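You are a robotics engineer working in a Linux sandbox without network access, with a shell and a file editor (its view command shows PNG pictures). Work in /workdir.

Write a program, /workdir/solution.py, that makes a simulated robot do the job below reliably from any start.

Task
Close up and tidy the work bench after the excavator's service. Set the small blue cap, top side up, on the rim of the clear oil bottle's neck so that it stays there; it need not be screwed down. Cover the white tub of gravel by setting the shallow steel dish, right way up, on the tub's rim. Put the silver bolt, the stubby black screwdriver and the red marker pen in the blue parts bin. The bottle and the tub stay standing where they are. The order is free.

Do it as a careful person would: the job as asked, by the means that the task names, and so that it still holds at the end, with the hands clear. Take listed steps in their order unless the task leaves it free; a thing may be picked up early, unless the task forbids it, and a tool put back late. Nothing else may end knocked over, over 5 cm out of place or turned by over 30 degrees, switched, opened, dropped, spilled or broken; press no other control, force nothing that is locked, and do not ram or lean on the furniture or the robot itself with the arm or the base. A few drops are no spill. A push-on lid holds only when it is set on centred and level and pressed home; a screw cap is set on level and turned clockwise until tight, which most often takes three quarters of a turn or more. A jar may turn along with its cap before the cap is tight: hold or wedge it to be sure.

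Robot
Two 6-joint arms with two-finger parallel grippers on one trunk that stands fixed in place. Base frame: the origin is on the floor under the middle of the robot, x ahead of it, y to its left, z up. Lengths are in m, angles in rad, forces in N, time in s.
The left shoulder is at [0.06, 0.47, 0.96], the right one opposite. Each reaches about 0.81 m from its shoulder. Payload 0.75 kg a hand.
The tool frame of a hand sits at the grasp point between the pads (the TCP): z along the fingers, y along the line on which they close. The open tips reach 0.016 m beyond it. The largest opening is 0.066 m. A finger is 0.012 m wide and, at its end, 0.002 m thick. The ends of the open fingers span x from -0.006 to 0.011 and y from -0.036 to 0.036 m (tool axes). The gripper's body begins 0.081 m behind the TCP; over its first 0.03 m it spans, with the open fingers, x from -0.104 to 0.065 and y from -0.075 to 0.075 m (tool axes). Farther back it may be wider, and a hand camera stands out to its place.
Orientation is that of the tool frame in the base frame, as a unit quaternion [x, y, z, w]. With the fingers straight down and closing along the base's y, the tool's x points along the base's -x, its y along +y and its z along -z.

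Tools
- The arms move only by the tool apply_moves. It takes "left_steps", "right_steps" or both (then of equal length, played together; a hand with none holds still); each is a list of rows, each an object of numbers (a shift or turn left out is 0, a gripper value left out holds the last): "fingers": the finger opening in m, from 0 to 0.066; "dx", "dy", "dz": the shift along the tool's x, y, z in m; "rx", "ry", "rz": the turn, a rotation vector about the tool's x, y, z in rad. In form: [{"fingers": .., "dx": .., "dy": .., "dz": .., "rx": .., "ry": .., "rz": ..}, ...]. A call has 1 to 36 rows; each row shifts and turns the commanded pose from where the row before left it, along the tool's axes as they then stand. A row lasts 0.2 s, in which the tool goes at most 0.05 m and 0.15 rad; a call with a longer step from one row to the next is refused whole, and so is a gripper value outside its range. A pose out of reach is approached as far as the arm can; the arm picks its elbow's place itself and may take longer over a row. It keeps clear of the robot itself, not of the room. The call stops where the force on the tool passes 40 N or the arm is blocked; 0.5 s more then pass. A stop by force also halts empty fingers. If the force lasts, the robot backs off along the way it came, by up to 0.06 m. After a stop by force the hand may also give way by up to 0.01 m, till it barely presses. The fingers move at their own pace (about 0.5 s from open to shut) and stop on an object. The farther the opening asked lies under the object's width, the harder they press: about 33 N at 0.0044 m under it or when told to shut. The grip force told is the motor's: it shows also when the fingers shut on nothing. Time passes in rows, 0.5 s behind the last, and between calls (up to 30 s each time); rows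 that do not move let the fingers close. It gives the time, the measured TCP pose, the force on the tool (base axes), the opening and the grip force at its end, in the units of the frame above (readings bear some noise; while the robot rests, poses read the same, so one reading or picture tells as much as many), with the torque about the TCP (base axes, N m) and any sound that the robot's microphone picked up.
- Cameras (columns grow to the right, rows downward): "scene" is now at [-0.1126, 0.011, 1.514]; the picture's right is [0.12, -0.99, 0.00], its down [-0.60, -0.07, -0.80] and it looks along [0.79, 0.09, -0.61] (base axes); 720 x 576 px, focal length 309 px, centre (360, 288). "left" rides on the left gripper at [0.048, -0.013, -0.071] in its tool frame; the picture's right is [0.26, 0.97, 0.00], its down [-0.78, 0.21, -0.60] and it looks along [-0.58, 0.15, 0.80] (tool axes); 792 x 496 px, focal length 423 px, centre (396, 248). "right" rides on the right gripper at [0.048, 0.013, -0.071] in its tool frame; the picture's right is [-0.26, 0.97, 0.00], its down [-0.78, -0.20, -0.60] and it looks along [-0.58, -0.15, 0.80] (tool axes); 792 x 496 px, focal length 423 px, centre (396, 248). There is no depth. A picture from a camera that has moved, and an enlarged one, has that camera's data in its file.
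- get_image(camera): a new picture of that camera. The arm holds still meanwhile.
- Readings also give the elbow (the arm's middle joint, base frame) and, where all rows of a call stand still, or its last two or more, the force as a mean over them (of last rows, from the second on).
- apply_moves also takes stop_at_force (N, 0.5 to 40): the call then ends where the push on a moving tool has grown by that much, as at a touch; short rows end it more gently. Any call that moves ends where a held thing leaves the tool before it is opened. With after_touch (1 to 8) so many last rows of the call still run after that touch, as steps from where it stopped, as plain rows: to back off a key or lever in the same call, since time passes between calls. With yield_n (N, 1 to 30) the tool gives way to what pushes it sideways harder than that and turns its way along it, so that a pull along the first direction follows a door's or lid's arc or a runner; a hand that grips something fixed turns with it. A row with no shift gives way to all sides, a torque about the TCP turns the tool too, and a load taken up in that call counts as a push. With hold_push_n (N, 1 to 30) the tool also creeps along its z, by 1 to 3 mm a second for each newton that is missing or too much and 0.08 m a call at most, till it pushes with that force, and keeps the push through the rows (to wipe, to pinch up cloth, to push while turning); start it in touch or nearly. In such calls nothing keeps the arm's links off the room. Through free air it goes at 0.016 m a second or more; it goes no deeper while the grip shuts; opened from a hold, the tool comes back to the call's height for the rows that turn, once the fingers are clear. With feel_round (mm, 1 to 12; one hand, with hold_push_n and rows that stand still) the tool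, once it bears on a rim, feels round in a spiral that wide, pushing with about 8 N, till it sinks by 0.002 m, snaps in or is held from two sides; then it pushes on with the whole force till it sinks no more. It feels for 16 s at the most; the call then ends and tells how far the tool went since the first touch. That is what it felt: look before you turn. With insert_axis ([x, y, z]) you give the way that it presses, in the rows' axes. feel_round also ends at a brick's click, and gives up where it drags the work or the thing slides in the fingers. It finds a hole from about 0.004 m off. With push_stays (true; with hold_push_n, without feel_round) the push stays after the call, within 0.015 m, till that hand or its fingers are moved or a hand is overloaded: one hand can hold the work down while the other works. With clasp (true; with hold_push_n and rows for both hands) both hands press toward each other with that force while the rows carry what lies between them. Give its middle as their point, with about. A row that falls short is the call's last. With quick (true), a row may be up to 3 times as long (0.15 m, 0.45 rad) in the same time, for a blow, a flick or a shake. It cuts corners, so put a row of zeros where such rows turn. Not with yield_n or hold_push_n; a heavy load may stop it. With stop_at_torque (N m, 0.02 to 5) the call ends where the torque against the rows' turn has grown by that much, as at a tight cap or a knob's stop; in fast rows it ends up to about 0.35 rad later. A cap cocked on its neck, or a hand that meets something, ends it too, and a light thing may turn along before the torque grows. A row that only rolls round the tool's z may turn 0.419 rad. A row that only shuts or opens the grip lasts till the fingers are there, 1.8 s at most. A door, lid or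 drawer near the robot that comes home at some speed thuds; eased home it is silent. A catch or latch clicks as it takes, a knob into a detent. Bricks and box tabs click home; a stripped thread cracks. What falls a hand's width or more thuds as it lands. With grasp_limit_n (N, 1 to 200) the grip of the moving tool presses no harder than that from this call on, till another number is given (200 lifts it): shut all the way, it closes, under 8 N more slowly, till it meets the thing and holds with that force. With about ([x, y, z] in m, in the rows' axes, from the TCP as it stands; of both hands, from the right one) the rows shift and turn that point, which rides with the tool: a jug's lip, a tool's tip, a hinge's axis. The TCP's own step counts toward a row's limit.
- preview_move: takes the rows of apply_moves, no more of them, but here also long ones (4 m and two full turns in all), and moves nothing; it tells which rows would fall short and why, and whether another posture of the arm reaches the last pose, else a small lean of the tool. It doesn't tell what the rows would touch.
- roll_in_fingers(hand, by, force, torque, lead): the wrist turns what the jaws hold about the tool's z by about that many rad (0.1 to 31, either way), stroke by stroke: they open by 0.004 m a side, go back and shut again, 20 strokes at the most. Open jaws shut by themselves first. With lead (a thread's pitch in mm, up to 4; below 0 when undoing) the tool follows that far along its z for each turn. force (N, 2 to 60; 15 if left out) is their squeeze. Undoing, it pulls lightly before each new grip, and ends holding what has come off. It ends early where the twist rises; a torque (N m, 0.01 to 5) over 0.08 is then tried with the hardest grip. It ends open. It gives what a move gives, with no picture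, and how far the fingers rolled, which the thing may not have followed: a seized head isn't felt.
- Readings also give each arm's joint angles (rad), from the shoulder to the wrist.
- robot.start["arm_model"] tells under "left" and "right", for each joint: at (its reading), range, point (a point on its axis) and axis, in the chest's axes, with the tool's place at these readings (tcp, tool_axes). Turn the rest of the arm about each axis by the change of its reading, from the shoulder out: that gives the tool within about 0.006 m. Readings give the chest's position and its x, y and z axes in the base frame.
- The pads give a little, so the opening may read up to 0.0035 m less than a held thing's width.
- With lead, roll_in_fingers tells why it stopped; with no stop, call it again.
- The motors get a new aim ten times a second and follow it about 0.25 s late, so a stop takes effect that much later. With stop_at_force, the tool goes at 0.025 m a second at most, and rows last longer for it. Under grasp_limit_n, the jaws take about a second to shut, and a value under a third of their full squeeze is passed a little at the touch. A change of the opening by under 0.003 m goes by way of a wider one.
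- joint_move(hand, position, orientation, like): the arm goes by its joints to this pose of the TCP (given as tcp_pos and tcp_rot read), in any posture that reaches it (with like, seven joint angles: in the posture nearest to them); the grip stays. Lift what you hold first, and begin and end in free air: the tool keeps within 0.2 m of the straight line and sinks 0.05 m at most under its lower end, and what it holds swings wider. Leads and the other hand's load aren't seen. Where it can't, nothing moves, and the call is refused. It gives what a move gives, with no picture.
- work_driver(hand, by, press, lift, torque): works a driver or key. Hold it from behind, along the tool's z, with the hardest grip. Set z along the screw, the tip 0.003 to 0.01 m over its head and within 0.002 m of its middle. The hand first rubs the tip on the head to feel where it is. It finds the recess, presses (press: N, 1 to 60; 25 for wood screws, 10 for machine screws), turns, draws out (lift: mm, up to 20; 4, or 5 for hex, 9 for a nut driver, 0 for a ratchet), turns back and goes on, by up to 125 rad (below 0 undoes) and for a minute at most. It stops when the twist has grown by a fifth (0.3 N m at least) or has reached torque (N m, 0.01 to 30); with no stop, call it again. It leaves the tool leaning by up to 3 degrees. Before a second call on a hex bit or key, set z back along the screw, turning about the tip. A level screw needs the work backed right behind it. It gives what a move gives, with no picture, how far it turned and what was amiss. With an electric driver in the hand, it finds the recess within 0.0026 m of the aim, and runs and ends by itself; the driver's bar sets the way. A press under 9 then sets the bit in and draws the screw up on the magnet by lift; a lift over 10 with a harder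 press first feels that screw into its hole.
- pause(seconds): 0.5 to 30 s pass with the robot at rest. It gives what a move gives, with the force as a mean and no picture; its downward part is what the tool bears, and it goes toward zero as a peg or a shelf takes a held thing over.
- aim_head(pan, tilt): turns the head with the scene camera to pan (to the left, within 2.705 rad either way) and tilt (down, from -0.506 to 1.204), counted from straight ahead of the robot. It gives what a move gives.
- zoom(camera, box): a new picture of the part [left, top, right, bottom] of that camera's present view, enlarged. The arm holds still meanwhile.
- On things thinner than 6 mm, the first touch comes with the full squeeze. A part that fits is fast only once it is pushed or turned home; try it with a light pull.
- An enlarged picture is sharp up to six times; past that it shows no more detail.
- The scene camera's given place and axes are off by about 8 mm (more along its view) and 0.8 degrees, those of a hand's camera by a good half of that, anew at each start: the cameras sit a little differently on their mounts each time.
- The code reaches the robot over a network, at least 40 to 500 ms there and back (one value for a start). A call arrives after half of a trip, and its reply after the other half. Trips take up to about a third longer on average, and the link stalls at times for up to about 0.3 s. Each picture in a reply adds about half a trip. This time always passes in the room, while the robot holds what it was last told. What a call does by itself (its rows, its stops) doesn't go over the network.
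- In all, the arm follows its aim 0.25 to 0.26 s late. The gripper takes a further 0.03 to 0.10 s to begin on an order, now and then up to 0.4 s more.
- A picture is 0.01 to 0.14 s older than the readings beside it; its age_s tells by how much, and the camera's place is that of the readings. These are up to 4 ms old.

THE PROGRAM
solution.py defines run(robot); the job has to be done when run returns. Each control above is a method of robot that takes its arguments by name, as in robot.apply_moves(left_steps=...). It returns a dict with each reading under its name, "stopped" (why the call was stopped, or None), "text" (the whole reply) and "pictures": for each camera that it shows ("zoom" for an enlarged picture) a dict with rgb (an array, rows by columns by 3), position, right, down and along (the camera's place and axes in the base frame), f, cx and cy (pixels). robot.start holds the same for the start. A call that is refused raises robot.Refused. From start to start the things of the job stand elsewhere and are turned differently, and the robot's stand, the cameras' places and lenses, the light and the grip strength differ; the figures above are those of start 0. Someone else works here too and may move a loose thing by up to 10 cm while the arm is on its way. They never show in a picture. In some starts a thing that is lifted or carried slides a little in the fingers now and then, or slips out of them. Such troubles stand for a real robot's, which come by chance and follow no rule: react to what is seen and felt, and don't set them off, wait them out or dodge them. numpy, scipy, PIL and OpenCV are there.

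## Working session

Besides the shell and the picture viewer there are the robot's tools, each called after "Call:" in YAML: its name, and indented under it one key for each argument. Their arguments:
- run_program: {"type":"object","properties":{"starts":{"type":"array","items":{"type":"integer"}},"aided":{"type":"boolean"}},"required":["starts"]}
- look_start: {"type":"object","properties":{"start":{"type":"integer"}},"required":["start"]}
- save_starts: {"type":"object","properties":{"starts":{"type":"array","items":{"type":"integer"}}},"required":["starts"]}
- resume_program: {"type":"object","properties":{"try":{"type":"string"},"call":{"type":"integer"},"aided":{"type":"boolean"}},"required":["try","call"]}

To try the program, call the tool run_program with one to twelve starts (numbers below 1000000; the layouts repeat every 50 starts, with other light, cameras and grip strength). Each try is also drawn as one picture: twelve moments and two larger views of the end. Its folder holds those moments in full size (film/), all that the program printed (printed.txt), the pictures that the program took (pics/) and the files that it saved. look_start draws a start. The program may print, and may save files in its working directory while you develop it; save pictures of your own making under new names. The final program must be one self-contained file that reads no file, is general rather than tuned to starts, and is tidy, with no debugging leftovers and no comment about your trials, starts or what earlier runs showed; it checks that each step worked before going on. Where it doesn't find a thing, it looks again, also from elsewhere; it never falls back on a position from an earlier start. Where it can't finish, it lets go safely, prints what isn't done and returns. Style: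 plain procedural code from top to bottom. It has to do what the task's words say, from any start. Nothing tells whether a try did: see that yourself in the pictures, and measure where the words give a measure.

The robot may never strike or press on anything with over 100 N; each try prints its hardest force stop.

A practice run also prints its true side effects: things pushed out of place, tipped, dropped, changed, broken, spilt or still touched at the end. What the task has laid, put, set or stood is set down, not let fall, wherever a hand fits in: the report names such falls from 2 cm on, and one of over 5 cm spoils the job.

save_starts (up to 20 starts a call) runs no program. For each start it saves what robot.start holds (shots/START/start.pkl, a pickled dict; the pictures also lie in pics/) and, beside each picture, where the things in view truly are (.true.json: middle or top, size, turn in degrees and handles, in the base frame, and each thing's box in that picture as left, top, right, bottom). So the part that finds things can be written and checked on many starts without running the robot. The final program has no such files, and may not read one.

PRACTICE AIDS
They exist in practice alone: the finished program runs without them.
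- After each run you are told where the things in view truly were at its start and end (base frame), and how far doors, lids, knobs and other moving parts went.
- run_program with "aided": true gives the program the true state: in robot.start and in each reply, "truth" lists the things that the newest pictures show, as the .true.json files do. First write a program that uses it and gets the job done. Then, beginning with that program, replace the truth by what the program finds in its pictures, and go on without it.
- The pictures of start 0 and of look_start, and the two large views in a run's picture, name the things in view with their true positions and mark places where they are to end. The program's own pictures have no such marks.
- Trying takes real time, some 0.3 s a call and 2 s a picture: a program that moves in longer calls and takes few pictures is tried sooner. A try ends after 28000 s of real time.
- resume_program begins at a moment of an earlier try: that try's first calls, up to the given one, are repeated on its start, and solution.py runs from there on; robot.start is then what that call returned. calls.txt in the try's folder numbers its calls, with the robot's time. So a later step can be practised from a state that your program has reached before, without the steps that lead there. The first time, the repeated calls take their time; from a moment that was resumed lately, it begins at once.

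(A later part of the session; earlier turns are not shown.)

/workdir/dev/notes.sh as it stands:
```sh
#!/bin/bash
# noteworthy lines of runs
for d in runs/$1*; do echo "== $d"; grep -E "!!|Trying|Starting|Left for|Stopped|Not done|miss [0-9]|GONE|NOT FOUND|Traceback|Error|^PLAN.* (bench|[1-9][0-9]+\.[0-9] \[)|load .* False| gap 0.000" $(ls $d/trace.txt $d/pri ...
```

Call:
run_program:
  starts: [13,19,20,23,24,25,26,27,28,29]
  aided: true

```text
start 13: the program ran to its end; ended at 488 s after 366 calls; force stops 0; side effects: stubby screwdriver was let fall 4 cm into its place; picture: runs/015_start13/film.png
truly, at the start (base frame, m): lid middle [0.49, -0.4, 0.908], turned -90.0 degrees; bottle of hydraulic oil middle [0.517, -0.156, 0.994], turned -40.0 degrees; steel parts dish middle [0.59, 0.053, 0.921], turned -89.0 degrees; tub of model gravel middle [0.358, -0.128, 0.943], turned 129.0 degrees; marker pen middle [0.521, 0.376, 0.909], turned 21.0 degrees; parts bin middle [0.525, 0.235, 0.962], turned -87.0 degrees; stubby screwdriver middle [0.432, 0.066, 0.916], turned -2.0 degrees; bolt middle [0.341, 0.103, 0.909], turned 98.0 degrees; kitchen scale tare button middle [0.584, 0.455, 0.919], slid to -0.0 (shut 0.0, open 0.002); left bench drawer middle [0.468, 0.315, 0.789], slid to 0.0 (shut 0.0, open 0.34); kitchen scale middle [0.67, 0.51, 0.909], turned -90.0 degrees
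truly, at the end (base frame, m): lid middle [0.517, -0.156, 1.086], turned -68.0 degrees; bottle of hydraulic oil middle [0.517, -0.156, 0.994], turned -40.0 degrees; steel parts dish middle [0.357, -0.136, 0.996], turned -137.0 degrees; tub of model gravel middle [0.358, -0.128, 0.943], turned 129.0 degrees; marker pen middle [0.543, 0.235, 0.913], turned 64.0 degrees; parts bin middle [0.525, 0.235, 0.962], turned -87.0 degrees; stubby screwdriver middle [0.444, 0.116, 0.91], turned -24.0 degrees; bolt middle [0.478, 0.213, 0.913], turned 91.0 degrees
truly, parts that move: kitchen scale tare button slides from 0 (shut) to 2 (open) mm: -0 at the start, -0 to -0 on the way, -0 at the end; left bench drawer slides from 0 (shut) to 340 (open) mm: 0 at the start, 0 to 0 on the way, 0 at the end; charger start key slides from 0 (shut) to 2 (open) mm: -0 at the start, -0 to -0 on the way, -0 at the end; right bench drawer slides from 0 (shut) to 340 (open) mm: 0 at the start, 0 to 0 on the way, 0 at the end; oil flow dial turns from -120 (shut) to 120 (open) degrees: 0 at the start, 0 to 0 on the way, 0 at the end; transmitter power switch slides from -12 (shut) to 0 (open) mm: -0 at the start, -0 to -0 on the way, -0 at the end; right stick turns from 0 (shut) to 25 (open) degrees: 0 at the start, 0 to 0 on the way, 0 at the end; right stick sideways turns from 0 (shut) to 25 (open) degrees: -0 at the start, -0 to -0 on the way, -0 at the end
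Starting over: the screwdriver has slipped out of the fingers.
Left for later: the screwdriver is hard to get at.
Left for later: the screwdriver is hard to get at.
Left for later: the screwdriver is hard to get at.
Not done: the screwdriver is not at the bin.

start 19: the program ran to its end; ended at 630 s after 501 calls; force stops 0; side effects: none; picture: runs/015_start19/film.png
truly, at the start (base frame, m): lid middle [0.54, -0.4, 0.908], turned -90.0 degrees; bottle of hydraulic oil middle [0.576, -0.252, 0.994], turned -12.0 degrees; steel parts dish middle [0.646, 0.05, 0.921], turned -92.0 degrees; tub of model gravel middle [0.45, 0.0, 0.943], turned 95.0 degrees; marker pen middle [0.526, 0.554, 0.909], turned 150.0 degrees; parts bin middle [0.534, 0.281, 0.962], turned -78.0 degrees; stubby screwdriver middle [0.394, 0.12, 0.916], turned 165.0 degrees; bolt middle [0.507, 0.15, 0.909], turned 163.0 degrees
truly, at the end (base frame, m): lid middle [0.575, -0.254, 1.086], turned -75.0 degrees; bottle of hydraulic oil middle [0.575, -0.254, 0.994], turned -12.0 degrees; steel parts dish middle [0.456, -0.004, 0.996], turned -80.0 degrees; tub of model gravel middle [0.45, 0.0, 0.943], turned 95.0 degrees; marker pen middle [0.538, 0.288, 0.912], turned 129.0 degrees; parts bin middle [0.534, 0.281, 0.962], turned -78.0 degrees; stubby screwdriver middle [0.49, 0.281, 0.92], turned 96.0 degrees; bolt middle [0.602, 0.278, 0.913], turned -56.0 degrees
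truly, parts that move: kitchen scale tare button slides from 0 (shut) to 2 (open) mm: -0 at the start, -0 to -0 on the way, -0 at the end; left bench drawer slides from 0 (shut) to 340 (open) mm: 0 at the start, 0 to 0 on the way, 0 at the end; charger start key slides from 0 (shut) to 2 (open) mm: -0 at the start, -0 to -0 on the way, -0 at the end; right bench drawer slides from 0 (shut) to 340 (open) mm: 0 at the start, 0 to 0 on the way, 0 at the end; oil flow dial turns from -120 (shut) to 120 (open) degrees: 0 at the start, 0 to 0 on the way, 0 at the end; transmitter power switch slides from -12 (shut) to 0 (open) mm: -0 at the start, -0 to -0 on the way, -0 at the end; right stick sideways turns from 0 (shut) to 25 (open) degrees: -0 at the start, -0 to -0 on the way, -0 at the end; right stick turns from 0 (shut) to 25 (open) degrees: 0 at the start, 0 to 0 on the way, 0 at the end
Trying again: the cap does not come to rest where it should.
All done.

start 20: the program ran to its end; ended at 398 s after 278 calls; force stops 0; side effects: none; picture: runs/015_start20/film.png
truly, at the start (base frame, m): lid middle [0.44, -0.4, 0.908], turned -90.0 degrees; bottle of hydraulic oil middle [0.311, -0.164, 0.994], turned -169.0 degrees; steel parts dish middle [0.548, 0.055, 0.921], turned -92.0 degrees; tub of model gravel middle [0.483, -0.199, 0.943], turned 114.0 degrees; marker pen middle [0.435, 0.514, 0.909], turned 57.0 degrees; parts bin middle [0.463, 0.275, 0.962], turned 76.0 degrees; stubby screwdriver middle [0.296, -0.022, 0.916], turned -136.0 degrees; bolt middle [0.392, 0.014, 0.909], turned 50.0 degrees; kitchen scale tare button middle [0.534, 0.455, 0.919], slid to -0.0 (shut 0.0, open 0.002); kitchen scale middle [0.62,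 0.51, 0.909], turned -90.0 degrees; left bench drawer middle [0.418, 0.315, 0.789], slid to 0.0 (shut 0.0, open 0.34); right bench drawer middle [0.418, -0.27, 0.789], slid to 0.0 (shut 0.0, open 0.34)
truly, at the end (base frame, m): lid middle [0.315, -0.164, 1.086], turned -50.0 degrees; bottle of hydraulic oil middle [0.315, -0.164, 0.994], turned -169.0 degrees; steel parts dish middle [0.486, -0.206, 0.996], turned -50.0 degrees; tub of model gravel middle [0.483, -0.199, 0.943], turned 114.0 degrees; marker pen middle [0.449, 0.281, 0.913], turned 106.0 degrees; parts bin middle [0.47, 0.276, 0.962], turned 76.0 degrees; stubby screwdriver middle [0.508, 0.265, 0.92], turned -106.0 degrees; bolt middle [0.409, 0.263, 0.913], turned 59.0 degrees; kitchen scale middle [0.62, 0.51, 0.909], turned -90.0 degrees; left bench drawer middle [0.418, 0.315, 0.789], slid to 0.0 (shut 0.0, open 0.34)
truly, parts that move: kitchen scale tare button slides from 0 (shut) to 2 (open) mm: -0 at the start, -0 to -0 on the way, -0 at the end; left bench drawer slides from 0 (shut) to 340 (open) mm: 0 at the start, 0 to 0 on the way, 0 at the end; right bench drawer slides from 0 (shut) to 340 (open) mm: 0 at the start, 0 to 0 on the way, 0 at the end; charger start key slides from 0 (shut) to 2 (open) mm: -0 at the start, -0 to -0 on the way, -0 at the end; oil flow dial turns from -120 (shut) to 120 (open) degrees: 0 at the start, 0 to 0 on the way, 0 at the end; transmitter power switch slides from -12 (shut) to 0 (open) mm: -0 at the start, -0 to -0 on the way, -0 at the end; right stick turns from 0 (shut) to 25 (open) degrees: 0 at the start, 0 to 0 on the way, 0 at the end; left stick turns from 0 (shut) to 25 (open) degrees: 0 at the start, 0 to 0 on the way, 0 at the end
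All done.

start 23: the program ran to its end; ended at 504 s after 309 calls; force stops 0; side effects: none; picture: runs/015_start23/film.png
truly, at the start (base frame, m): lid middle [0.54, -0.35, 0.908], turned -90.0 degrees; bottle of hydraulic oil middle [0.562, -0.236, 0.994], turned 161.0 degrees; steel parts dish middle [0.615, 0.114, 0.921], turned -22.0 degrees; tub of model gravel middle [0.549, -0.078, 0.943], turned 27.0 degrees; marker pen middle [0.499, 0.546, 0.909], turned 173.0 degrees; parts bin middle [0.584, 0.34, 0.962], turned 82.0 degrees; stubby screwdriver middle [0.422, 0.153, 0.916], turned 176.0 degrees; bolt middle [0.4, 0.072, 0.909], turned -79.0 degrees
truly, at the end (base frame, m): lid middle [0.562, -0.236, 1.086], turned -78.0 degrees; bottle of hydraulic oil middle [0.562, -0.236, 0.994], turned 161.0 degrees; steel parts dish middle [0.551, -0.07, 1.0], turned -65.0 degrees; tub of model gravel middle [0.549, -0.078, 0.943], turned 27.0 degrees; parts bin middle [0.584, 0.34, 0.962], turned 82.0 degrees; stubby screwdriver middle [0.63, 0.336, 0.92], turned -110.0 degrees
truly, parts that move: left bench drawer slides from 0 (shut) to 340 (open) mm: 0 at the start, 0 to 0 on the way, 0 at the end; kitchen scale tare button slides from 0 (shut) to 2 (open) mm: -0 at the start, -0 to -0 on the way, -0 at the end; charger start key slides from 0 (shut) to 2 (open) mm: -0 at the start, -0 to -0 on the way, -0 at the end; oil flow dial turns from -120 (shut) to 120 (open) degrees: 0 at the start, 0 to 0 on the way, 0 at the end; right bench drawer slides from 0 (shut) to 340 (open) mm: 0 at the start, 0 to 0 on the way, 0 at the end; transmitter power switch slides from -12 (shut) to 0 (open) mm: -0 at the start, -0 to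 -0 on the way, -0 at the end; right stick turns from 0 (shut) to 25 (open) degrees: 0 at the start, 0 to 0 on the way, 0 at the end; right stick sideways turns from 0 (shut) to 25 (open) degrees: -0 at the start, -0 to -0 on the way, -0 at the end
Starting over: the screwdriver is not where it was.
All done.

start 24: the program ran to its end; ended at 444 s after 336 calls; force stops 0; side effects: none; picture: runs/015_start24/film.png
truly, at the start (base frame, m): lid middle [0.49, -0.45, 0.908], turned -90.0 degrees; bottle of hydraulic oil middle [0.568, -0.29, 0.994], turned 27.0 degrees; steel parts dish middle [0.57, 0.01, 0.921], turned -90.0 degrees; tub of model gravel middle [0.435, -0.173, 0.943], turned 175.0 degrees; marker pen middle [0.366, 0.447, 0.909], turned 99.0 degrees; parts bin middle [0.51, 0.21, 0.962], turned -90.0 degrees; stubby screwdriver middle [0.337, 0.143, 0.916], turned 104.0 degrees; bolt middle [0.32, 0.028, 0.909], turned 67.0 degrees; kitchen scale tare button middle [0.584, 0.405, 0.919], slid to -0.0 (shut 0.0, open 0.002); right bench drawer middle [0.468, -0.32, 0.789], slid to 0.0 (shut 0.0, open 0.34); kitchen scale middle [0.67, 0.46, 0.909], turned -90.0 degrees
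truly, at the end (base frame, m): lid middle [0.569, -0.29, 1.086], turned -74.0 degrees; bottle of hydraulic oil middle [0.569, -0.29, 0.994], turned 27.0 degrees; steel parts dish middle [0.436, -0.172, 0.996], turned -121.0 degrees; tub of model gravel middle [0.435, -0.173, 0.943], turned 175.0 degrees; marker pen middle [0.516, 0.209, 0.913], turned 117.0 degrees; parts bin middle [0.51, 0.21, 0.962], turned -90.0 degrees; stubby screwdriver middle [0.464, 0.215, 0.92], turned 93.0 degrees; bolt middle [0.576, 0.19, 0.911], turned 108.0 degrees
truly, parts that move: kitchen scale tare button slides from 0 (shut) to 2 (open) mm: -0 at the start, -0 to -0 on the way, -0 at the end; right bench drawer slides from 0 (shut) to 340 (open) mm: 0 at the start, 0 to 0 on the way, 0 at the end; left bench drawer slides from 0 (shut) to 340 (open) mm: 0 at the start, 0 to 0 on the way, 0 at the end; charger start key slides from 0 (shut) to 2 (open) mm: -0 at the start, -0 to -0 on the way, -0 at the end; oil flow dial turns from -120 (shut) to 120 (open) degrees: 0 at the start, 0 to 0 on the way, 0 at the end; transmitter power switch slides from -12 (shut) to 0 (open) mm: -0 at the start, -0 to -0 on the way, -0 at the end; right stick sideways turns from 0 (shut) to 25 (open) degrees: -0 at the start, -0 to -0 on the way, -0 at the end; right stick turns from 0 (shut) to 25 (open) degrees: 0 at the start, 0 to 0 on the way, 0 at the end
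All done.

start 25: the program ran to its end; ended at 536 s after 325 calls; force stops 0; side effects: none; picture: runs/015_start25/film.png
truly, at the start (base frame, m): lid middle [0.54, -0.4, 0.908], turned -90.0 degrees; bottle of hydraulic oil middle [0.473, -0.257, 0.994], turned 169.0 degrees; steel parts dish middle [0.645, 0.069, 0.921], turned -176.0 degrees; tub of model gravel middle [0.591, -0.223, 0.943], turned -6.0 degrees; marker pen middle [0.417, 0.486, 0.909], turned -123.0 degrees; parts bin middle [0.53, 0.292, 0.962], turned -96.0 degrees; stubby screwdriver middle [0.505, 0.085, 0.916], turned -139.0 degrees; bolt middle [0.371, -0.006, 0.909], turned 130.0 degrees; kitchen scale tare button middle [0.634, 0.455, 0.919], slid to -0.0 (shut 0.0, open 0.002)
truly, at the end (base frame, m): lid middle [0.473, -0.257, 1.086], turned -75.0 degrees; bottle of hydraulic oil middle [0.473, -0.257, 0.994], turned 169.0 degrees; steel parts dish middle [0.592, -0.219, 0.996], turned -122.0 degrees; tub of model gravel middle [0.591, -0.223, 0.943], turned -6.0 degrees; marker pen middle [0.54, 0.291, 0.913], turned 113.0 degrees; parts bin middle [0.529, 0.292, 0.962], turned -96.0 degrees; stubby screwdriver middle [0.495, 0.3, 0.92], turned 81.0 degrees; bolt middle [0.574, 0.317, 0.913], turned -103.0 degrees
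truly, parts that move: kitchen scale tare button slides from 0 (shut) to 2 (open) mm: -0 at the start, -0 to -0 on the way, -0 at the end; left bench drawer slides from 0 (shut) to 340 (open) mm: 0 at the start, 0 to 0 on the way, 0 at the end; charger start key slides from 0 (shut) to 2 (open) mm: -0 at the start, -0 to -0 on the way, -0 at the end; right bench drawer slides from 0 (shut) to 340 (open) mm: 0 at the start, 0 to 0 on the way, 0 at the end; oil flow dial turns from -120 (shut) to 120 (open) degrees: 0 at the start, 0 to 0 on the way, 0 at the end; right stick sideways turns from 0 (shut) to 25 (open) degrees: -0 at the start, -0 to -0 on the way, -0 at the end; right stick turns from 0 (shut) to 25 (open) degrees: 0 at the start, 0 to 0 on the way, 0 at the end; right track lever turns from 0 (shut) to 25 (open) degrees: 0 at the start, 0 to 0 on the way, 0 at the end
All done.

start 26: the program ran to its end; ended at 501 s after 353 calls; force stops 0; side effects: none; picture: runs/015_start26/film.png
truly, at the start (base frame, m): lid middle [0.44, -0.6, 0.908], turned -90.0 degrees; bottle of hydraulic oil middle [0.393, -0.452, 0.994], turned 112.0 degrees; steel parts dish middle [0.508, -0.15, 0.921], turned 92.0 degrees; tub of model gravel middle [0.33, -0.3, 0.943], turned -26.0 degrees; marker pen middle [0.41, 0.33, 0.909], turned 149.0 degrees; parts bin middle [0.361, 0.12, 0.962], turned 40.0 degrees; stubby screwdriver middle [0.308, -0.067, 0.916], turned 3.0 degrees; bolt middle [0.312, -0.159, 0.909], turned -35.0 degrees; kitchen scale tare button middle [0.534, 0.255, 0.919], slid to -0.0 (shut 0.0, open 0.002); kitchen scale middle [0.62, 0.31, 0.909], turned -90.0 degrees
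truly, at the end (base frame, m): lid middle [0.393, -0.452, 1.086], turned -79.0 degrees; bottle of hydraulic oil middle [0.393, -0.452, 0.994], turned 112.0 degrees; steel parts dish middle [0.335, -0.304, 0.996], turned 51.0 degrees; tub of model gravel middle [0.33, -0.3, 0.943], turned -26.0 degrees; marker pen middle [0.367, 0.11, 0.913], turned 5.0 degrees; parts bin middle [0.361, 0.12, 0.962], turned 40.0 degrees; stubby screwdriver middle [0.345, 0.15, 0.92], turned -151.0 degrees; bolt middle [0.382, 0.061, 0.913], turned -117.0 degrees; right bench drawer middle [0.418, -0.47, 0.789], slid to 0.0 (shut 0.0, open 0.34); kitchen scale tare button middle [0.534, 0.255, 0.919], slid to -0.0 (shut 0.0, open 0.002)
truly, parts that move: kitchen scale tare button slides from 0 (shut) to 2 (open) mm: -0 at the start, -0 to -0 on the way, -0 at the end; right bench drawer slides from 0 (shut) to 340 (open) mm: 0 at the start, 0 to 0 on the way, 0 at the end; charger start key slides from 0 (shut) to 2 (open) mm: -0 at the start, -0 to -0 on the way, -0 at the end; left bench drawer slides from 0 (shut) to 340 (open) mm: 0 at the start, 0 to 0 on the way, 0 at the end; oil flow dial turns from -120 (shut) to 120 (open) degrees: 0 at the start, 0 to 0 on the way, 0 at the end; transmitter power switch slides from -12 (shut) to 0 (open) mm: -0 at the start, -0 to -0 on the way, -0 at the end; right stick turns from 0 (shut) to 25 (open) degrees: 0 at the start, 0 to 0 on the way, 0 at the end; right stick sideways turns from 0 (shut) to 25 (open) degrees: -0 at the start, -0 to -0 on the way, -0 at the end
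Starting over: the left arm was stopped in row 5 (left hand): the held thing left the tool; the commanded pose is now the measured one.
Starting over: the screwdriver has moved.
All done.

start 27: the program ran to its end; ended at 527 s after 369 calls; force stops 21, the hardest at 40 N; side effects: none; picture: runs/015_start27/film.png
truly, at the start (base frame, m): lid middle [0.54, -0.4, 0.908], turned -90.0 degrees; bottle of hydraulic oil middle [0.487, -0.28, 0.994], turned -47.0 degrees; steel parts dish middle [0.62, 0.06, 0.921], turned -90.0 degrees; tub of model gravel middle [0.603, -0.145, 0.943], turned -100.0 degrees; marker pen middle [0.513, 0.451, 0.909], turned 171.0 degrees; parts bin middle [0.478, 0.274, 0.962], turned 117.0 degrees; stubby screwdriver middle [0.481, 0.117, 0.916], turned -1.0 degrees; bolt middle [0.465, 0.051, 0.909], turned 111.0 degrees; kitchen scale tare button middle [0.634, 0.455, 0.919], slid to -0.0 (shut 0.0, open 0.002)
truly, at the end (base frame, m): lid middle [0.491, -0.281, 1.086], turned -108.0 degrees; bottle of hydraulic oil middle [0.491, -0.281, 0.994], turned -46.0 degrees; steel parts dish middle [0.614, 0.05, 0.921], turned -108.0 degrees; tub of model gravel middle [0.603, -0.145, 0.943], turned -100.0 degrees; marker pen middle [0.513, 0.29, 0.913], turned 80.0 degrees; parts bin middle [0.478, 0.274, 0.962], turned 117.0 degrees; stubby screwdriver middle [0.484, 0.24, 0.92], turned 3.0 degrees; bolt middle [0.467, 0.293, 0.913], turned -69.0 degrees; kitchen scale tare button middle [0.634, 0.455, 0.919], slid to -0.0 (shut 0.0, open 0.002)
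truly, parts that move: kitchen scale tare button slides from 0 (shut) to 2 (open) mm: -0 at the start, -0 to -0 on the way, -0 at the end; left bench drawer slides from 0 (shut) to 340 (open) mm: 0 at the start, 0 to 0 on the way, 0 at the end; charger start key slides from 0 (shut) to 2 (open) mm: -0 at the start, -0 to -0 on the way, -0 at the end; right bench drawer slides from 0 (shut) to 340 (open) mm: 0 at the start, 0 to 0 on the way, 0 at the end; oil flow dial turns from -120 (shut) to 120 (open) degrees: 0 at the start, 0 to 0 on the way, 0 at the end; right stick sideways turns from 0 (shut) to 25 (open) degrees: -0 at the start, -0 to -0 on the way, -0 at the end; right track lever turns from 0 (shut) to 25 (open) degrees: 0 at the start, 0 to 0 on the way, 0 at the end; left stick sideways turns from 0 (shut) to 25 (open) degrees: -0 at the start, -0 to -0 on the way, -0 at the end
Left for later: the screwdriver is hard to get at.
Starting over: something holds the right arm up.
Left for later: something holds the right arm up.
Starting over: something holds the right arm up.
Left for later: something holds the right arm up.
Starting over: something holds the right arm up.
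Left for later: something holds the right arm up.
Not done: the dish is not at the tub.

start 28: the program ran to its end; ended at 548 s after 353 calls; force stops 0; side effects: none; picture: runs/015_start28/film.png
truly, at the start (base frame, m): lid middle [0.59, -0.4, 0.908], turned -90.0 degrees; bottle of hydraulic oil middle [0.522, -0.261, 0.994], turned 150.0 degrees; steel parts dish middle [0.65, 0.067, 0.921], turned -70.0 degrees; tub of model gravel middle [0.576, -0.13, 0.943], turned 81.0 degrees; marker pen middle [0.587, 0.486, 0.909], turned -81.0 degrees; parts bin middle [0.626, 0.273, 0.962], turned 84.0 degrees; stubby screwdriver middle [0.51, 0.101, 0.916], turned -109.0 degrees; bolt middle [0.462, -0.051, 0.909], turned 7.0 degrees
truly, at the end (base frame, m): lid middle [0.522, -0.261, 1.086], turned -73.0 degrees; bottle of hydraulic oil middle [0.522, -0.261, 0.994], turned 150.0 degrees; steel parts dish middle [0.574, -0.128, 0.996], turned -89.0 degrees; tub of model gravel middle [0.575, -0.13, 0.943], turned 81.0 degrees; parts bin middle [0.622, 0.274, 0.962], turned 84.0 degrees; stubby screwdriver middle [0.66, 0.27, 0.92], turned -107.0 degrees
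truly, parts that move: kitchen scale tare button slides from 0 (shut) to 2 (open) mm: -0 at the start, -0 to -0 on the way, -0 at the end; left bench drawer slides from 0 (shut) to 340 (open) mm: 0 at the start, 0 to 0 on the way, 0 at the end; charger start key slides from 0 (shut) to 2 (open) mm: -0 at the start, -0 to -0 on the way, -0 at the end; right bench drawer slides from 0 (shut) to 340 (open) mm: 0 at the start, 0 to 0 on the way, 0 at the end; oil flow dial turns from -120 (shut) to 120 (open) degrees: 0 at the start, 0 to 0 on the way, 0 at the end; right stick sideways turns from 0 (shut) to 25 (open) degrees: -0 at the start, -0 to -0 on the way, -0 at the end; right stick turns from 0 (shut) to 25 (open) degrees: 0 at the start, 0 to 0 on the way, 0 at the end; right track lever turns from 0 (shut) to 25 (open) degrees: 0 at the start, 0 to 0 on the way, 0 at the end
Starting over: the bolt is not where it was.
All done.

start 29: the program ran to its end; ended at 890 s after 558 calls; force stops 47, the hardest at 40 N; side effects: none; picture: runs/015_start29/film.png
truly, at the start (base frame, m): lid middle [0.54, -0.4, 0.908], turned -90.0 degrees; bottle of hydraulic oil middle [0.447, -0.356, 0.994], turned 113.0 degrees; steel parts dish middle [0.62, 0.06, 0.921], turned -90.0 degrees; tub of model gravel middle [0.594, -0.213, 0.943], turned 115.0 degrees; marker pen middle [0.456, 0.46, 0.909], turned -67.0 degrees; parts bin middle [0.604, 0.263, 0.962], turned -100.0 degrees; stubby screwdriver middle [0.385, 0.152, 0.916], turned 178.0 degrees; bolt middle [0.412, 0.014, 0.909], turned 59.0 degrees; kitchen scale tare button middle [0.634, 0.455, 0.919], slid to -0.0 (shut 0.0, open 0.002)
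truly, at the end (base frame, m): lid middle [0.45, -0.359, 1.086], turned -164.0 degrees; bottle of hydraulic oil middle [0.45, -0.359, 0.994], turned 113.0 degrees; steel parts dish middle [0.605, 0.052, 0.921], turned -106.0 degrees; tub of model gravel middle [0.594, -0.213, 0.943], turned 115.0 degrees; marker pen middle [0.642, 0.258, 0.913], turned -61.0 degrees; parts bin middle [0.606, 0.263, 0.962], turned -100.0 degrees; stubby screwdriver middle [0.575, 0.261, 0.92], turned 98.0 degrees; bolt middle [0.544, 0.243, 0.913], turned 83.0 degrees
truly, parts that move: kitchen scale tare button slides from 0 (shut) to 2 (open) mm: -0 at the start, -0 to -0 on the way, -0 at the end; left bench drawer slides from 0 (shut) to 340 (open) mm: 0 at the start, 0 to 0 on the way, 0 at the end; charger start key slides from 0 (shut) to 2 (open) mm: -0 at the start, -0 to -0 on the way, -0 at the end; right bench drawer slides from 0 (shut) to 340 (open) mm: 0 at the start, 0 to 0 on the way, 0 at the end; oil flow dial turns from -120 (shut) to 120 (open) degrees: 0 at the start, 0 to 0 on the way, 0 at the end; transmitter power switch slides from -12 (shut) to 0 (open) mm: -0 at the start, -0 to -0 on the way, -0 at the end; right stick sideways turns from 0 (shut) to 25 (open) degrees: -0 at the start, -0 to -0 on the way, -0 at the end; left stick sideways turns from 0 (shut) to 25 (open) degrees: -0 at the start, -0 to -0 on the way, -0 at the end
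Starting over: the marker is not where it was.
Starting over: something holds the right arm up.
Starting over: something holds the right arm up.
Trying again: something holds the right arm up.
Starting over: something holds the right arm up.
Left for later: something holds the right arm up.
Starting over: something holds the right arm up.
Left for later: something holds the right arm up.
Starting over: something holds the right arm up.
Left for later: something holds the right arm up.
Not done: the dish is not at the tub.
```

```bash
cd /workdir; dev/notes.sh 015 | grep -v "force on the tool" | head -70; grep -A22 "^PLAN.* dish" runs/015_start27/trace.txt | head -24 | cut -c1-150
```

```text
== runs/015_start13
   !! call 114 stopped in row 1 (left hand): the held thing left the tool; the commanded pose is now the measured one []
   114 gap 0.0001
Starting over: the screwdriver has slipped out of the fingers.
   116 miss 12
PLAN 126 screwdriver left bin 85.1 [-0.4  -0.88 -0.06  1.   -0.02  0.05 -0.01 -1.09 -0.28  0.04  0.02  0.  ]
Left for later: the screwdriver is hard to get at.
PLAN 366 screwdriver left bin 87.4 [-0.77 -0.63  0.07  1.   -0.02 -0.04  0.01  1.92 -0.15 -0.    0.02  0.  ]
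Left for later: the screwdriver is hard to get at.
PLAN 366 screwdriver left bin 87.4 [-0.77 -0.63  0.07  1.   -0.02 -0.04  0.01  1.92 -0.15 -0.    0.02  0.  ]
Left for later: the screwdriver is hard to get at.
Not done: the screwdriver is not at the bin.
== runs/015_start19
PLAN 134 bolt left bin 20.9 [-0.99 -0.33 -0.03 -0.87 -0.    0.01  0.02  1.79  0.09  0.06  0.01  0.  ]
PLAN 134 bolt left bin 17.5 [-0.99 -0.46 -0.02 -0.73 -0.    0.05  0.02  1.47 -0.07  0.04  0.01  0.  ]
Trying again: the cap does not come to rest where it should.
== runs/015_start20
   181 miss 14
   182 miss 14
   216 miss 15
== runs/015_start23
    90 expect screwdriver left sc 0.10 sh 0.68 GONE err [-93.3 -20.   -5.6] yaw 17 tilt 17/0
Starting over: the screwdriver is not where it was.
== runs/015_start24
== runs/015_start25
PLAN 182 dish left bench 16.0 [ 0.49  0.89 -0.37  0.7   0.    0.48 -0.03  0.09  0.    0.    0.   -2.12]
PLAN 182 dish left bench 16.0 [ 0.49  0.89 -0.37  0.7   0.    0.48 -0.03  0.09  0.    0.    0.   -2.12]
   212 miss 12
== runs/015_start26
   !! call 104 stopped in row 5 (left hand): the held thing left the tool; the commanded pose is now the measured one []
Starting over: the left arm was stopped in row 5 (left hand): the held thing left the tool; the commanded pose is now the measured
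Starting over: the screwdriver has moved.
== runs/015_start27
PLAN 85 screwdriver left bin 14.2 [-0.23  0.97  0.38  0.99 -0.02  0.05 -0.   -1.51 -0.12  0.17  0.02  0.  ]
Left for later: the screwdriver is hard to get at.
Starting over: something holds the right arm up.
Left for later: something holds the right arm up.
PLAN 245 screwdriver left bin 12.8 [ 0.31 -0.85 -0.28  0.89 -0.02  0.03  0.01 -0.88  0.07  0.2   0.02  0.  ]
   294 miss 14
Starting over: something holds the right arm up.
Left for later: something holds the right arm up.
Starting over: something holds the right arm up.
   358 miss 13
Left for later: something holds the right arm up.
Not done: the dish is not at the tub.
== runs/015_start28
   107 miss 12
   140 expect bolt left sc 0.09 sh 1.00 GONE err [29.6 52.9 -2.5] yaw 38 tilt 0/0
Starting over: the bolt is not where it was.
PLAN 197 dish left bench 15.3 [ 0.63  0.39 -0.58 -0.19  0.    0.49  0.02 -0.05  0.    0.    0.    2.89]
PLAN 197 dish left bench 15.3 [ 0.63  0.39 -0.58 -0.19  0.    0.49  0.02 -0.05  0.    0.    0.    2.89]
   257 miss 13
   276 miss 15
== runs/015_start29
    43 find cap 1 None NOT FOUND
    47 expect marker left sc 0.08 sh 0.65 GONE err [-106.5  -12.9    0. ] yaw -6 tilt 0/162
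Starting over: the marker is not where it was.
Starting over: something holds the right arm up.
   227 miss 24
   229 miss 28
Starting over: something holds the right arm up.
   268 miss 19
   270 miss 23
   310 miss 21
Trying again: something holds the right arm up.
   318 miss 20
Starting over: something holds the right arm up.
Left for later: something holds the right arm up.
Starting over: something holds the right arm up.
Left for later: something holds the right arm up.
PLAN 129 dish right tub 3.0 [ 0.44 -0.69 -0.81 -0.79  0.    0.    0.   -0.66  0.    0.    0.    0.  ] T[dish 0.620 0.060 0.921 yaw -90 tilt 0 @129]
   133 expect dish right sc 0.59 sh 0.63 there err [-4.2 -0.3  0. ] yaw 0 tilt 0/0
   135 aim [-1.2 -0.2] above 27.3
   151 lower left -0.5 T[dish 0.620 0.060 0.921 yaw -90 tilt 0 @151] 
   152 aim [ 0.1 -0.9] above 5.4
   153 expect dish right sc 0.42 sh 0.45 hidden err [-3.4  1.5  0. ] yaw 0 tilt 0/0
   159 lower left -5.3 T[dish 0.620 0.060 0.921 yaw -90 tilt 0 @159] 
   !! call 161 stopped in row 6 (right hand): the force on the tool passed its limit at 40 N (the readings are from after the stop); the commanded pos
   !! call 162 stopped in row 5 (right hand): the force on the tool passed its limit at 40 N (the readings are from after the stop); the commanded pos
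   !! call 163 stopped in row 4 (right hand): the force on the tool passed its limit at 40 N (the readings are from after the stop); the commanded pos
Starting over: something holds the right arm up.
   !! call 165 stopped in row 2 (right hand): the force on the tool passed its limit at 40 N (the readings are from after the stop); the commanded pos
   !! call 166 stopped in row 3 (right hand): the force on the tool passed its limit at 40 N (the readings are from after the stop); the commanded pos
   !! call 167 stopped in row 3 (right hand): the force on the tool passed its limit at 40 N (the readings are from after the stop); the commanded pos
   !! call 168 stopped in row 3 (right hand): the force on the tool passed its limit at 40 N (the readings are from after the stop); the commanded pos
   170 let go T[dish 0.616 0.055 0.921 yaw -99 tilt 0 @170] T[tub 0.603 -0.145 0.943 yaw -100 tilt 0 @170]
Left for later: something holds the right arm up.
   181 find dish 1 None err [-1.7  1.3  0. ] yaw 0 tilt 0/0 0.68/1.00/0.5* | 0.35/1.00/0.5 | 0.34/1.00/0.4
   181 survey ['marker', 'bolt'] missing [] cpu 88 MB 773 t 286.5
PLAN 181 cap right bottle 0.2 [ 0.24 -0.96 -0.25  0.2   0.    0.    0.   -0.35  0.    0.    0.    0.  ] T[cap 0.540 -0.400 0.908 yaw -90 tilt 0 @181]
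   185 expect cap right sc 0.82 sh 1.00 there err [-1.4  0.5  0. ] yaw 0 tilt 0/0
   186 aim [0.1 0.9] above 36.8
   190 lower left 0.4 T[cap 0.540 -0.400 0.908 yaw -90 tilt 0 @190] 
--
```

```bash
cd /workdir && wc -l parts/*.py && cat parts/p0_head.py parts/p1_arm.py
```

```text
   19 parts/p0_head.py
  302 parts/p1_arm.py
  252 parts/p2_cam.py
   88 parts/p3_shape.py
  228 parts/p4_find.py
  141 parts/p4_track.py
  318 parts/p5_plan.py
  307 parts/p6_job.py
 1655 total
"""Close up and tidy the work bench: cap on the bottle, dish on the tub, small parts in the bin."""
import itertools
from types import SimpleNamespace

import cv2
import numpy as np
from scipy.ndimage import gaussian_filter1d
from scipy.optimize import least_squares, minimize
from scipy.spatial.transform import Rotation

HANDS = ("left", "right")
BENCH_Z = 0.9
UP = np.array([0.0, 0.0, 1.0])


class Trouble(Exception):
    """A step that did not work and has to be tried anew."""


# ---------------------------------------------------------------- geometry

def turn(axis, angle):
    """Rotation matrices about the x, y or z axis (0, 1 or 2)."""
    c, s = np.cos(angle), np.sin(angle)
    i, j = (axis + 1) % 3, (axis + 2) % 3
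    m = np.zeros(np.shape(c) + (3, 3))
    m[..., axis, axis] = 1
    m[..., i, i], m[..., i, j], m[..., j, i], m[..., j, j] = c, -s, s, c
    return m


def rotation(vector):
    return Rotation.from_rotvec(vector).as_matrix()


def rotation_vector(matrix):
    return Rotation.from_matrix(matrix).as_rotvec()


def frame(position, axes):
    """Poses as 4 x 4 matrices."""
    position, axes = np.asarray(position, float), np.asarray(axes, float)
    pose = np.zeros(np.broadcast_shapes(position.shape[:-1], axes.shape[:-2]) + (4, 4))
    pose[..., :3, :3], pose[..., :3, 3], pose[..., 3, 3] = axes, position, 1
    return pose


def shifted(pose, offset):
    return frame(pose[..., :3, 3] + offset, pose[..., :3, :3])


def carry(pose, points):
    """Points given in a pose's axes, in the base frame."""
    return points @ np.swapaxes(pose[..., :3, :3], -1, -2) + pose[..., None, :3, 3]


def length(vectors):
    return np.linalg.norm(vectors, axis=-1)


def unit(vectors):
    return vectors / np.maximum(length(vectors), 1e-9)[..., None]


def excess(value):
    return np.maximum(value, 0)


def heading(angle):
    return np.stack([np.cos(angle), np.sin(angle), np.zeros(np.shape(angle))], -1)


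def grid(*values):
    """All combinations of the values, one flat array for each argument."""
    return [a.ravel() for a in np.meshgrid(*values, indexing="ij")]


def block(xs, ys, zs):
    """Points that fill a box; each argument is from, to and count."""
    return np.stack(grid(*(np.linspace(*span) for span in (xs, ys, zs))), -1)


# ---------------------------------------------------------------- the arms

SHOULDER = {"left": np.array([0.06, 0.47, 0.96]), "right": np.array([0.06, -0.47, 0.96])}
UPPER_ARM, FOREARM, WRIST = np.array([0.06, 0.0, 0.3]), 0.3, 0.2
JOINT_LOW = np.array([-1.5, -1.2, 0.5, -1.9, 0.25, -2.95])
JOINT_HIGH = np.array([1.5, 1.12, 2.5, 1.9, 2.15, 2.95])
# With the elbow straighter than this, the joints' friction alone can read as enough force for a stop.
STRETCHED = 1.0
OPEN, EMPTY, STILL = 0.066, 0.0012, {"dx": 0.0}


def link_frames(hand, q):
    """Poses of upper arm, forearm, wrist housing and tool."""
    q = np.asarray(q)
    upper = turn(2, q[..., 0]) @ turn(1, q[..., 1])
    elbow = SHOULDER[hand] + upper @ UPPER_ARM
    fore = upper @ turn(1, q[..., 2] - np.pi / 2)
    wrist = elbow + fore[..., 0] * FOREARM
    housing = fore @ turn(0, q[..., 3])
    tool = housing @ turn(1, q[..., 4]) @ turn(0, q[..., 5]) @ turn(1, np.pi / 2)
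    return (frame(SHOULDER[hand], upper), frame(elbow, fore), frame(wrist, housing),
            frame(wrist + tool[..., 2] * WRIST, tool))


def tool_at(hand, q):
    return link_frames(hand, q)[3]


def solve_joints(hand, pose):
    """Joint angles for tool poses, elbow up."""
    axes = pose[..., :3, :3]
    wrist = pose[..., :3, 3] - axes[..., 2] * WRIST - SHOULDER[hand]
    upper, bend = length(UPPER_ARM), np.arctan2(UPPER_ARM[0], UPPER_ARM[2])
    cosine = (length(wrist) ** 2 - upper ** 2 - FOREARM ** 2) / (2 * upper * FOREARM)
    elbow = np.arccos(np.clip(cosine, -1, 1))
    rise = (np.arctan2(wrist[..., 2], length(wrist[..., :2]))
            + np.arctan2(FOREARM * np.sin(elbow), upper + FOREARM * np.cos(elbow)))
    waist = np.arctan2(wrist[..., 1], wrist[..., 0])
    fore = turn(2, waist) @ turn(1, elbow - rise)
    m = np.swapaxes(fore, -1, -2) @ axes @ turn(1, -np.pi / 2)
    return np.stack([waist, np.pi / 2 - bend - rise, elbow + bend,
                     np.arctan2(m[..., 1, 0], -m[..., 2, 0]),
                     np.arccos(np.clip(m[..., 0, 0], -1, 1)),
                     np.arctan2(m[..., 0, 1], m[..., 0, 2])], -1)


def joints_for(hand, pose):
    """Joint angles for tool poses; NaN where the arm does not get there."""
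    q = solve_joints(hand, pose)
    return np.where(((q > JOINT_LOW) & (q < JOINT_HIGH)).all(-1)[..., None], q, np.nan)


def bearing(hand, point):
    """Direction of a point as seen from the shoulder."""
    away = np.asarray(point)[..., :2] - SHOULDER[hand][:2]
    return np.arctan2(away[..., 1], away[..., 0])


def pointing(direction, lean, roll):
    """Tool axes: fingers down, leaning out toward a direction, rolled about themselves."""
    return turn(2, direction) @ turn(1, np.pi - lean) @ turn(2, roll)


def arm_errors(hand, calibration):
    """How an arm's foot is displaced, and how far its joints lie from their readings."""
    numbers = calibration[ARM_PART[hand]]
    tilt = rotation(numbers[15:18])
    return frame(SHOULDER[hand] + numbers[12:15] - tilt @ SHOULDER[hand], tilt), numbers[:6]


def tool_for_reading(hand, reading, calibration):
    foot, offsets = arm_errors(hand, calibration)
    return foot @ tool_at(hand, reading + offsets)


def reading_for(S, hand, q):
    foot, offsets = arm_errors(hand, S.calibration)
    return solve_joints(hand, np.linalg.inv(foot) @ tool_at(hand, q)) - offsets


def read_joints(S, hand):
    axes = Rotation.from_quat(S.reply[hand + "_tcp_rot"]).as_matrix()
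    return solve_joints(hand, frame(S.reply[hand + "_tcp_pos"], axes))


def true_tool(S, hand):
    return tool_for_reading(hand, read_joints(S, hand), S.calibration)


def true_joints(S, hand):
    """The posture in which a faultless arm would hold its tool as this one does."""
    return solve_joints(hand, true_tool(S, hand))


def finger_gap(S, hand):
    return S.reply[hand + "_finger_gap"]


def trailing(hand, q):
    """Reading minus aim of each joint after a move up and after a move down its scale."""
    reach = [(pose[:3, 3] - SHOULDER[hand]) @ heading(q[0]) for pose in link_frames(hand, q)]
    shoulder = max(np.dot(reach, [0, 0.047, 0.052, 0.026]), 0.009)
    return (-np.array([0.003, 0.002, 0.010, 0.003, 0.003, 0.003]),
            np.array([0.003, shoulder, 0.008, 0.003, 0.007, 0.003]))


def tool_rows(hand, aims, pace):
    """Rows of apply_moves that take the tool through these joint angles."""
    aims = np.array(aims)
    poses = tool_at(hand, aims)
    steps = np.linalg.inv(poses[:-1]) @ poses[1:]
    effort = np.maximum(length(steps[:, :3, 3]) / 0.044, length(rotation_vector(steps[:, :3, :3])) / 0.13)
    effort = np.r_[0, np.cumsum(effort / pace + 1e-6)]
    marks = np.linspace(0, effort[-1], int(effort[-1]) + 2)
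    poses = tool_at(hand, np.stack([np.interp(marks, effort, joint) for joint in aims.T], -1))
    steps = np.linalg.inv(poses[:-1]) @ poses[1:]
    rows = np.c_[steps[:, :3, 3], rotation_vector(steps[:, :3, :3])]
    return [dict(zip(("dx", "dy", "dz", "rx", "ry", "rz"), map(float, row))) for row in rows]


def send(S, hand, rows):
    """Play some rows; tells whether all of them ran."""
    for first in range(0, len(rows), 36):
        try:
            S.reply = S.robot.apply_moves(**{hand + "_steps": rows[first:first + 36]})
        except S.robot.Refused as refusal:
            raise Trouble(f"a move of the {hand} arm was refused: {refusal}") from refusal
        if S.reply["stopped"]:
            S.lag[hand] = np.mean(trailing(hand, read_joints(S, hand)), 0)
            if "force" in S.reply["stopped"] and read_joints(S, hand)[2] < STRETCHED:
                return False
            raise Trouble(f"the {hand} arm was {S.reply['stopped']}")
    return True


def follow(S, hand, q, pace):
    """Move to true joint angles, aiming ahead by what each joint will trail."""
    here, q = read_joints(S, hand), reading_for(S, hand, q)
    lag = np.where(np.abs(q - here) < 0.002, S.lag[hand], np.where(q > here, *trailing(hand, q)))
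    shares = np.linspace(0, 1, int(np.abs(q - here).max() / 0.05) + 2)[1:, None]
    aims = np.r_[[here - S.lag[hand]], here + shares * (q - here) - lag]
    if send(S, hand, tool_rows(hand, aims, pace) + [STILL]):
        here = read_joints(S, hand)
        S.lag[hand] = np.clip(here - aims[-1], *trailing(hand, here))


def nudge(S, hand, change):
    """Change the joints' aims a little, as they stand."""
    aim = read_joints(S, hand) - S.lag[hand]
    if send(S, hand, tool_rows(hand, [aim, aim + change], 0.1) + [STILL]):
        S.lag[hand] = read_joints(S, hand) - aim - change


def miss(S, hand, q):
    """Distance of the fingertips and the gripper's body from where these joints put them."""
    points = np.array([[0, 0, 0.01], [0.03, 0, 0], [0, 0.03, -0.03]])
    return length(carry(true_tool(S, hand), points) - carry(tool_at(hand, q), points)).max()


def raised(q, angle):
    """Postures with the shoulder lifted."""
    return q - np.multiply.outer(angle, [0, 1, 0, 0, 0, 0])


def at_height(hand, q, height):
    """Postures whose shoulder is turned till the tool stands at a height."""
    for _ in range(3):
        tool = tool_at(hand, q)[..., :3, 3]
        q = raised(q, (height - tool[..., 2]) / length(tool[..., :2] - SHOULDER[hand][:2]))
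    return q


def move_to(S, hand, q, pace, tolerance=0.02):
    """Go to a posture and make sure that the arm has got there."""
    for allowed in (0.004, tolerance, tolerance + 0.008, tolerance + 0.008):
        if miss(S, hand, q) > allowed:
            follow(S, hand, q, pace)
    if miss(S, hand, q) > tolerance + 0.008:
        raise Trouble(f"something holds the {hand} arm up")


def take_aim(S, hand, target, point, tolerance):
    """Turn the light wrist till lowering the shoulder alone will bring a point of the tool to its place."""
    def error(q):
        return (carry(tool_at(hand, at_height(hand, q, target[2, 3])), point[None]) - carry(target, point[None]))[..., 0, :2]

    for _ in range(5):
        q = true_joints(S, hand)
        if length(error(q)) < tolerance:
            break
        slopes = (error(q + 0.001 * np.eye(6)[3:5]) - error(q)) / 0.001
        q[3:5] -= np.linalg.solve(slopes @ slopes.T + 0.03 ** 2 * np.eye(2), slopes @ error(q))
        follow(S, hand, q, pace=0.5)


def lower(S, hand, height, press):
    """Lower the tool by the shoulder alone, to a height or till it bears on something; gives how far it stays above."""
    tool = true_tool(S, hand)[:3, 3]
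    # A shoulder that last moved up does not follow till its aim has come through the slack of its friction.
    slack = excess(S.lag[hand][1] + 0.005) * length((tool - SHOULDER[hand])[:2])
    above, lost = tool[2] - height, -slack
    while above > 0.0007 and lost < press:
        q, step = true_joints(S, hand), np.clip(0.5 * above, 0.002, 0.006)
        nudge(S, hand, at_height(hand, q, height + above - step) - q)
        before, above = above, true_tool(S, hand)[2, 3] - height
        lost = max(lost + step - (before - above), -slack if height + above > tool[2] - 0.003 else 0)
    return above


def descend(S, hand, target, height, point):
    """Line up over a pose of the tool, and come down toward it by the shoulder alone."""
    move_to(S, hand, at_height(hand, solve_joints(hand, target), true_tool(S, hand)[2, 3]), 0.4, 0.01)
    take_aim(S, hand, target, point, 0.002)
    move_to(S, hand, at_height(hand, true_joints(S, hand), target[2, 3] + height), 0.4, 0.012)


def hover(S, hand, target, point):
    """Come to rest just above a pose of the tool, on the way down to it."""
    descend(S, hand, target, 0.02, point)
    lower(S, hand, target[2, 3] + 0.008, 0.012)
    take_aim(S, hand, target, point, 0.0012)


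def lifted(hand, q, height):
    """A posture with the tool higher: straight up, or by the shoulder where that would stretch the arm."""
    pose = shifted(tool_at(hand, q), height * UP)
    straight = joints_for(hand, pose)
    return straight if straight[2] > STRETCHED else at_height(hand, q, pose[2, 3])


def lift(S, hand, height):
    move_to(S, hand, lifted(hand, true_joints(S, hand), height), 0.4, 0.015)


def set_fingers(S, hand, opening):
    if abs(finger_gap(S, hand) - opening) > 0.002:
        send(S, hand, [{"fingers": float(opening)}, STILL, STILL])
```

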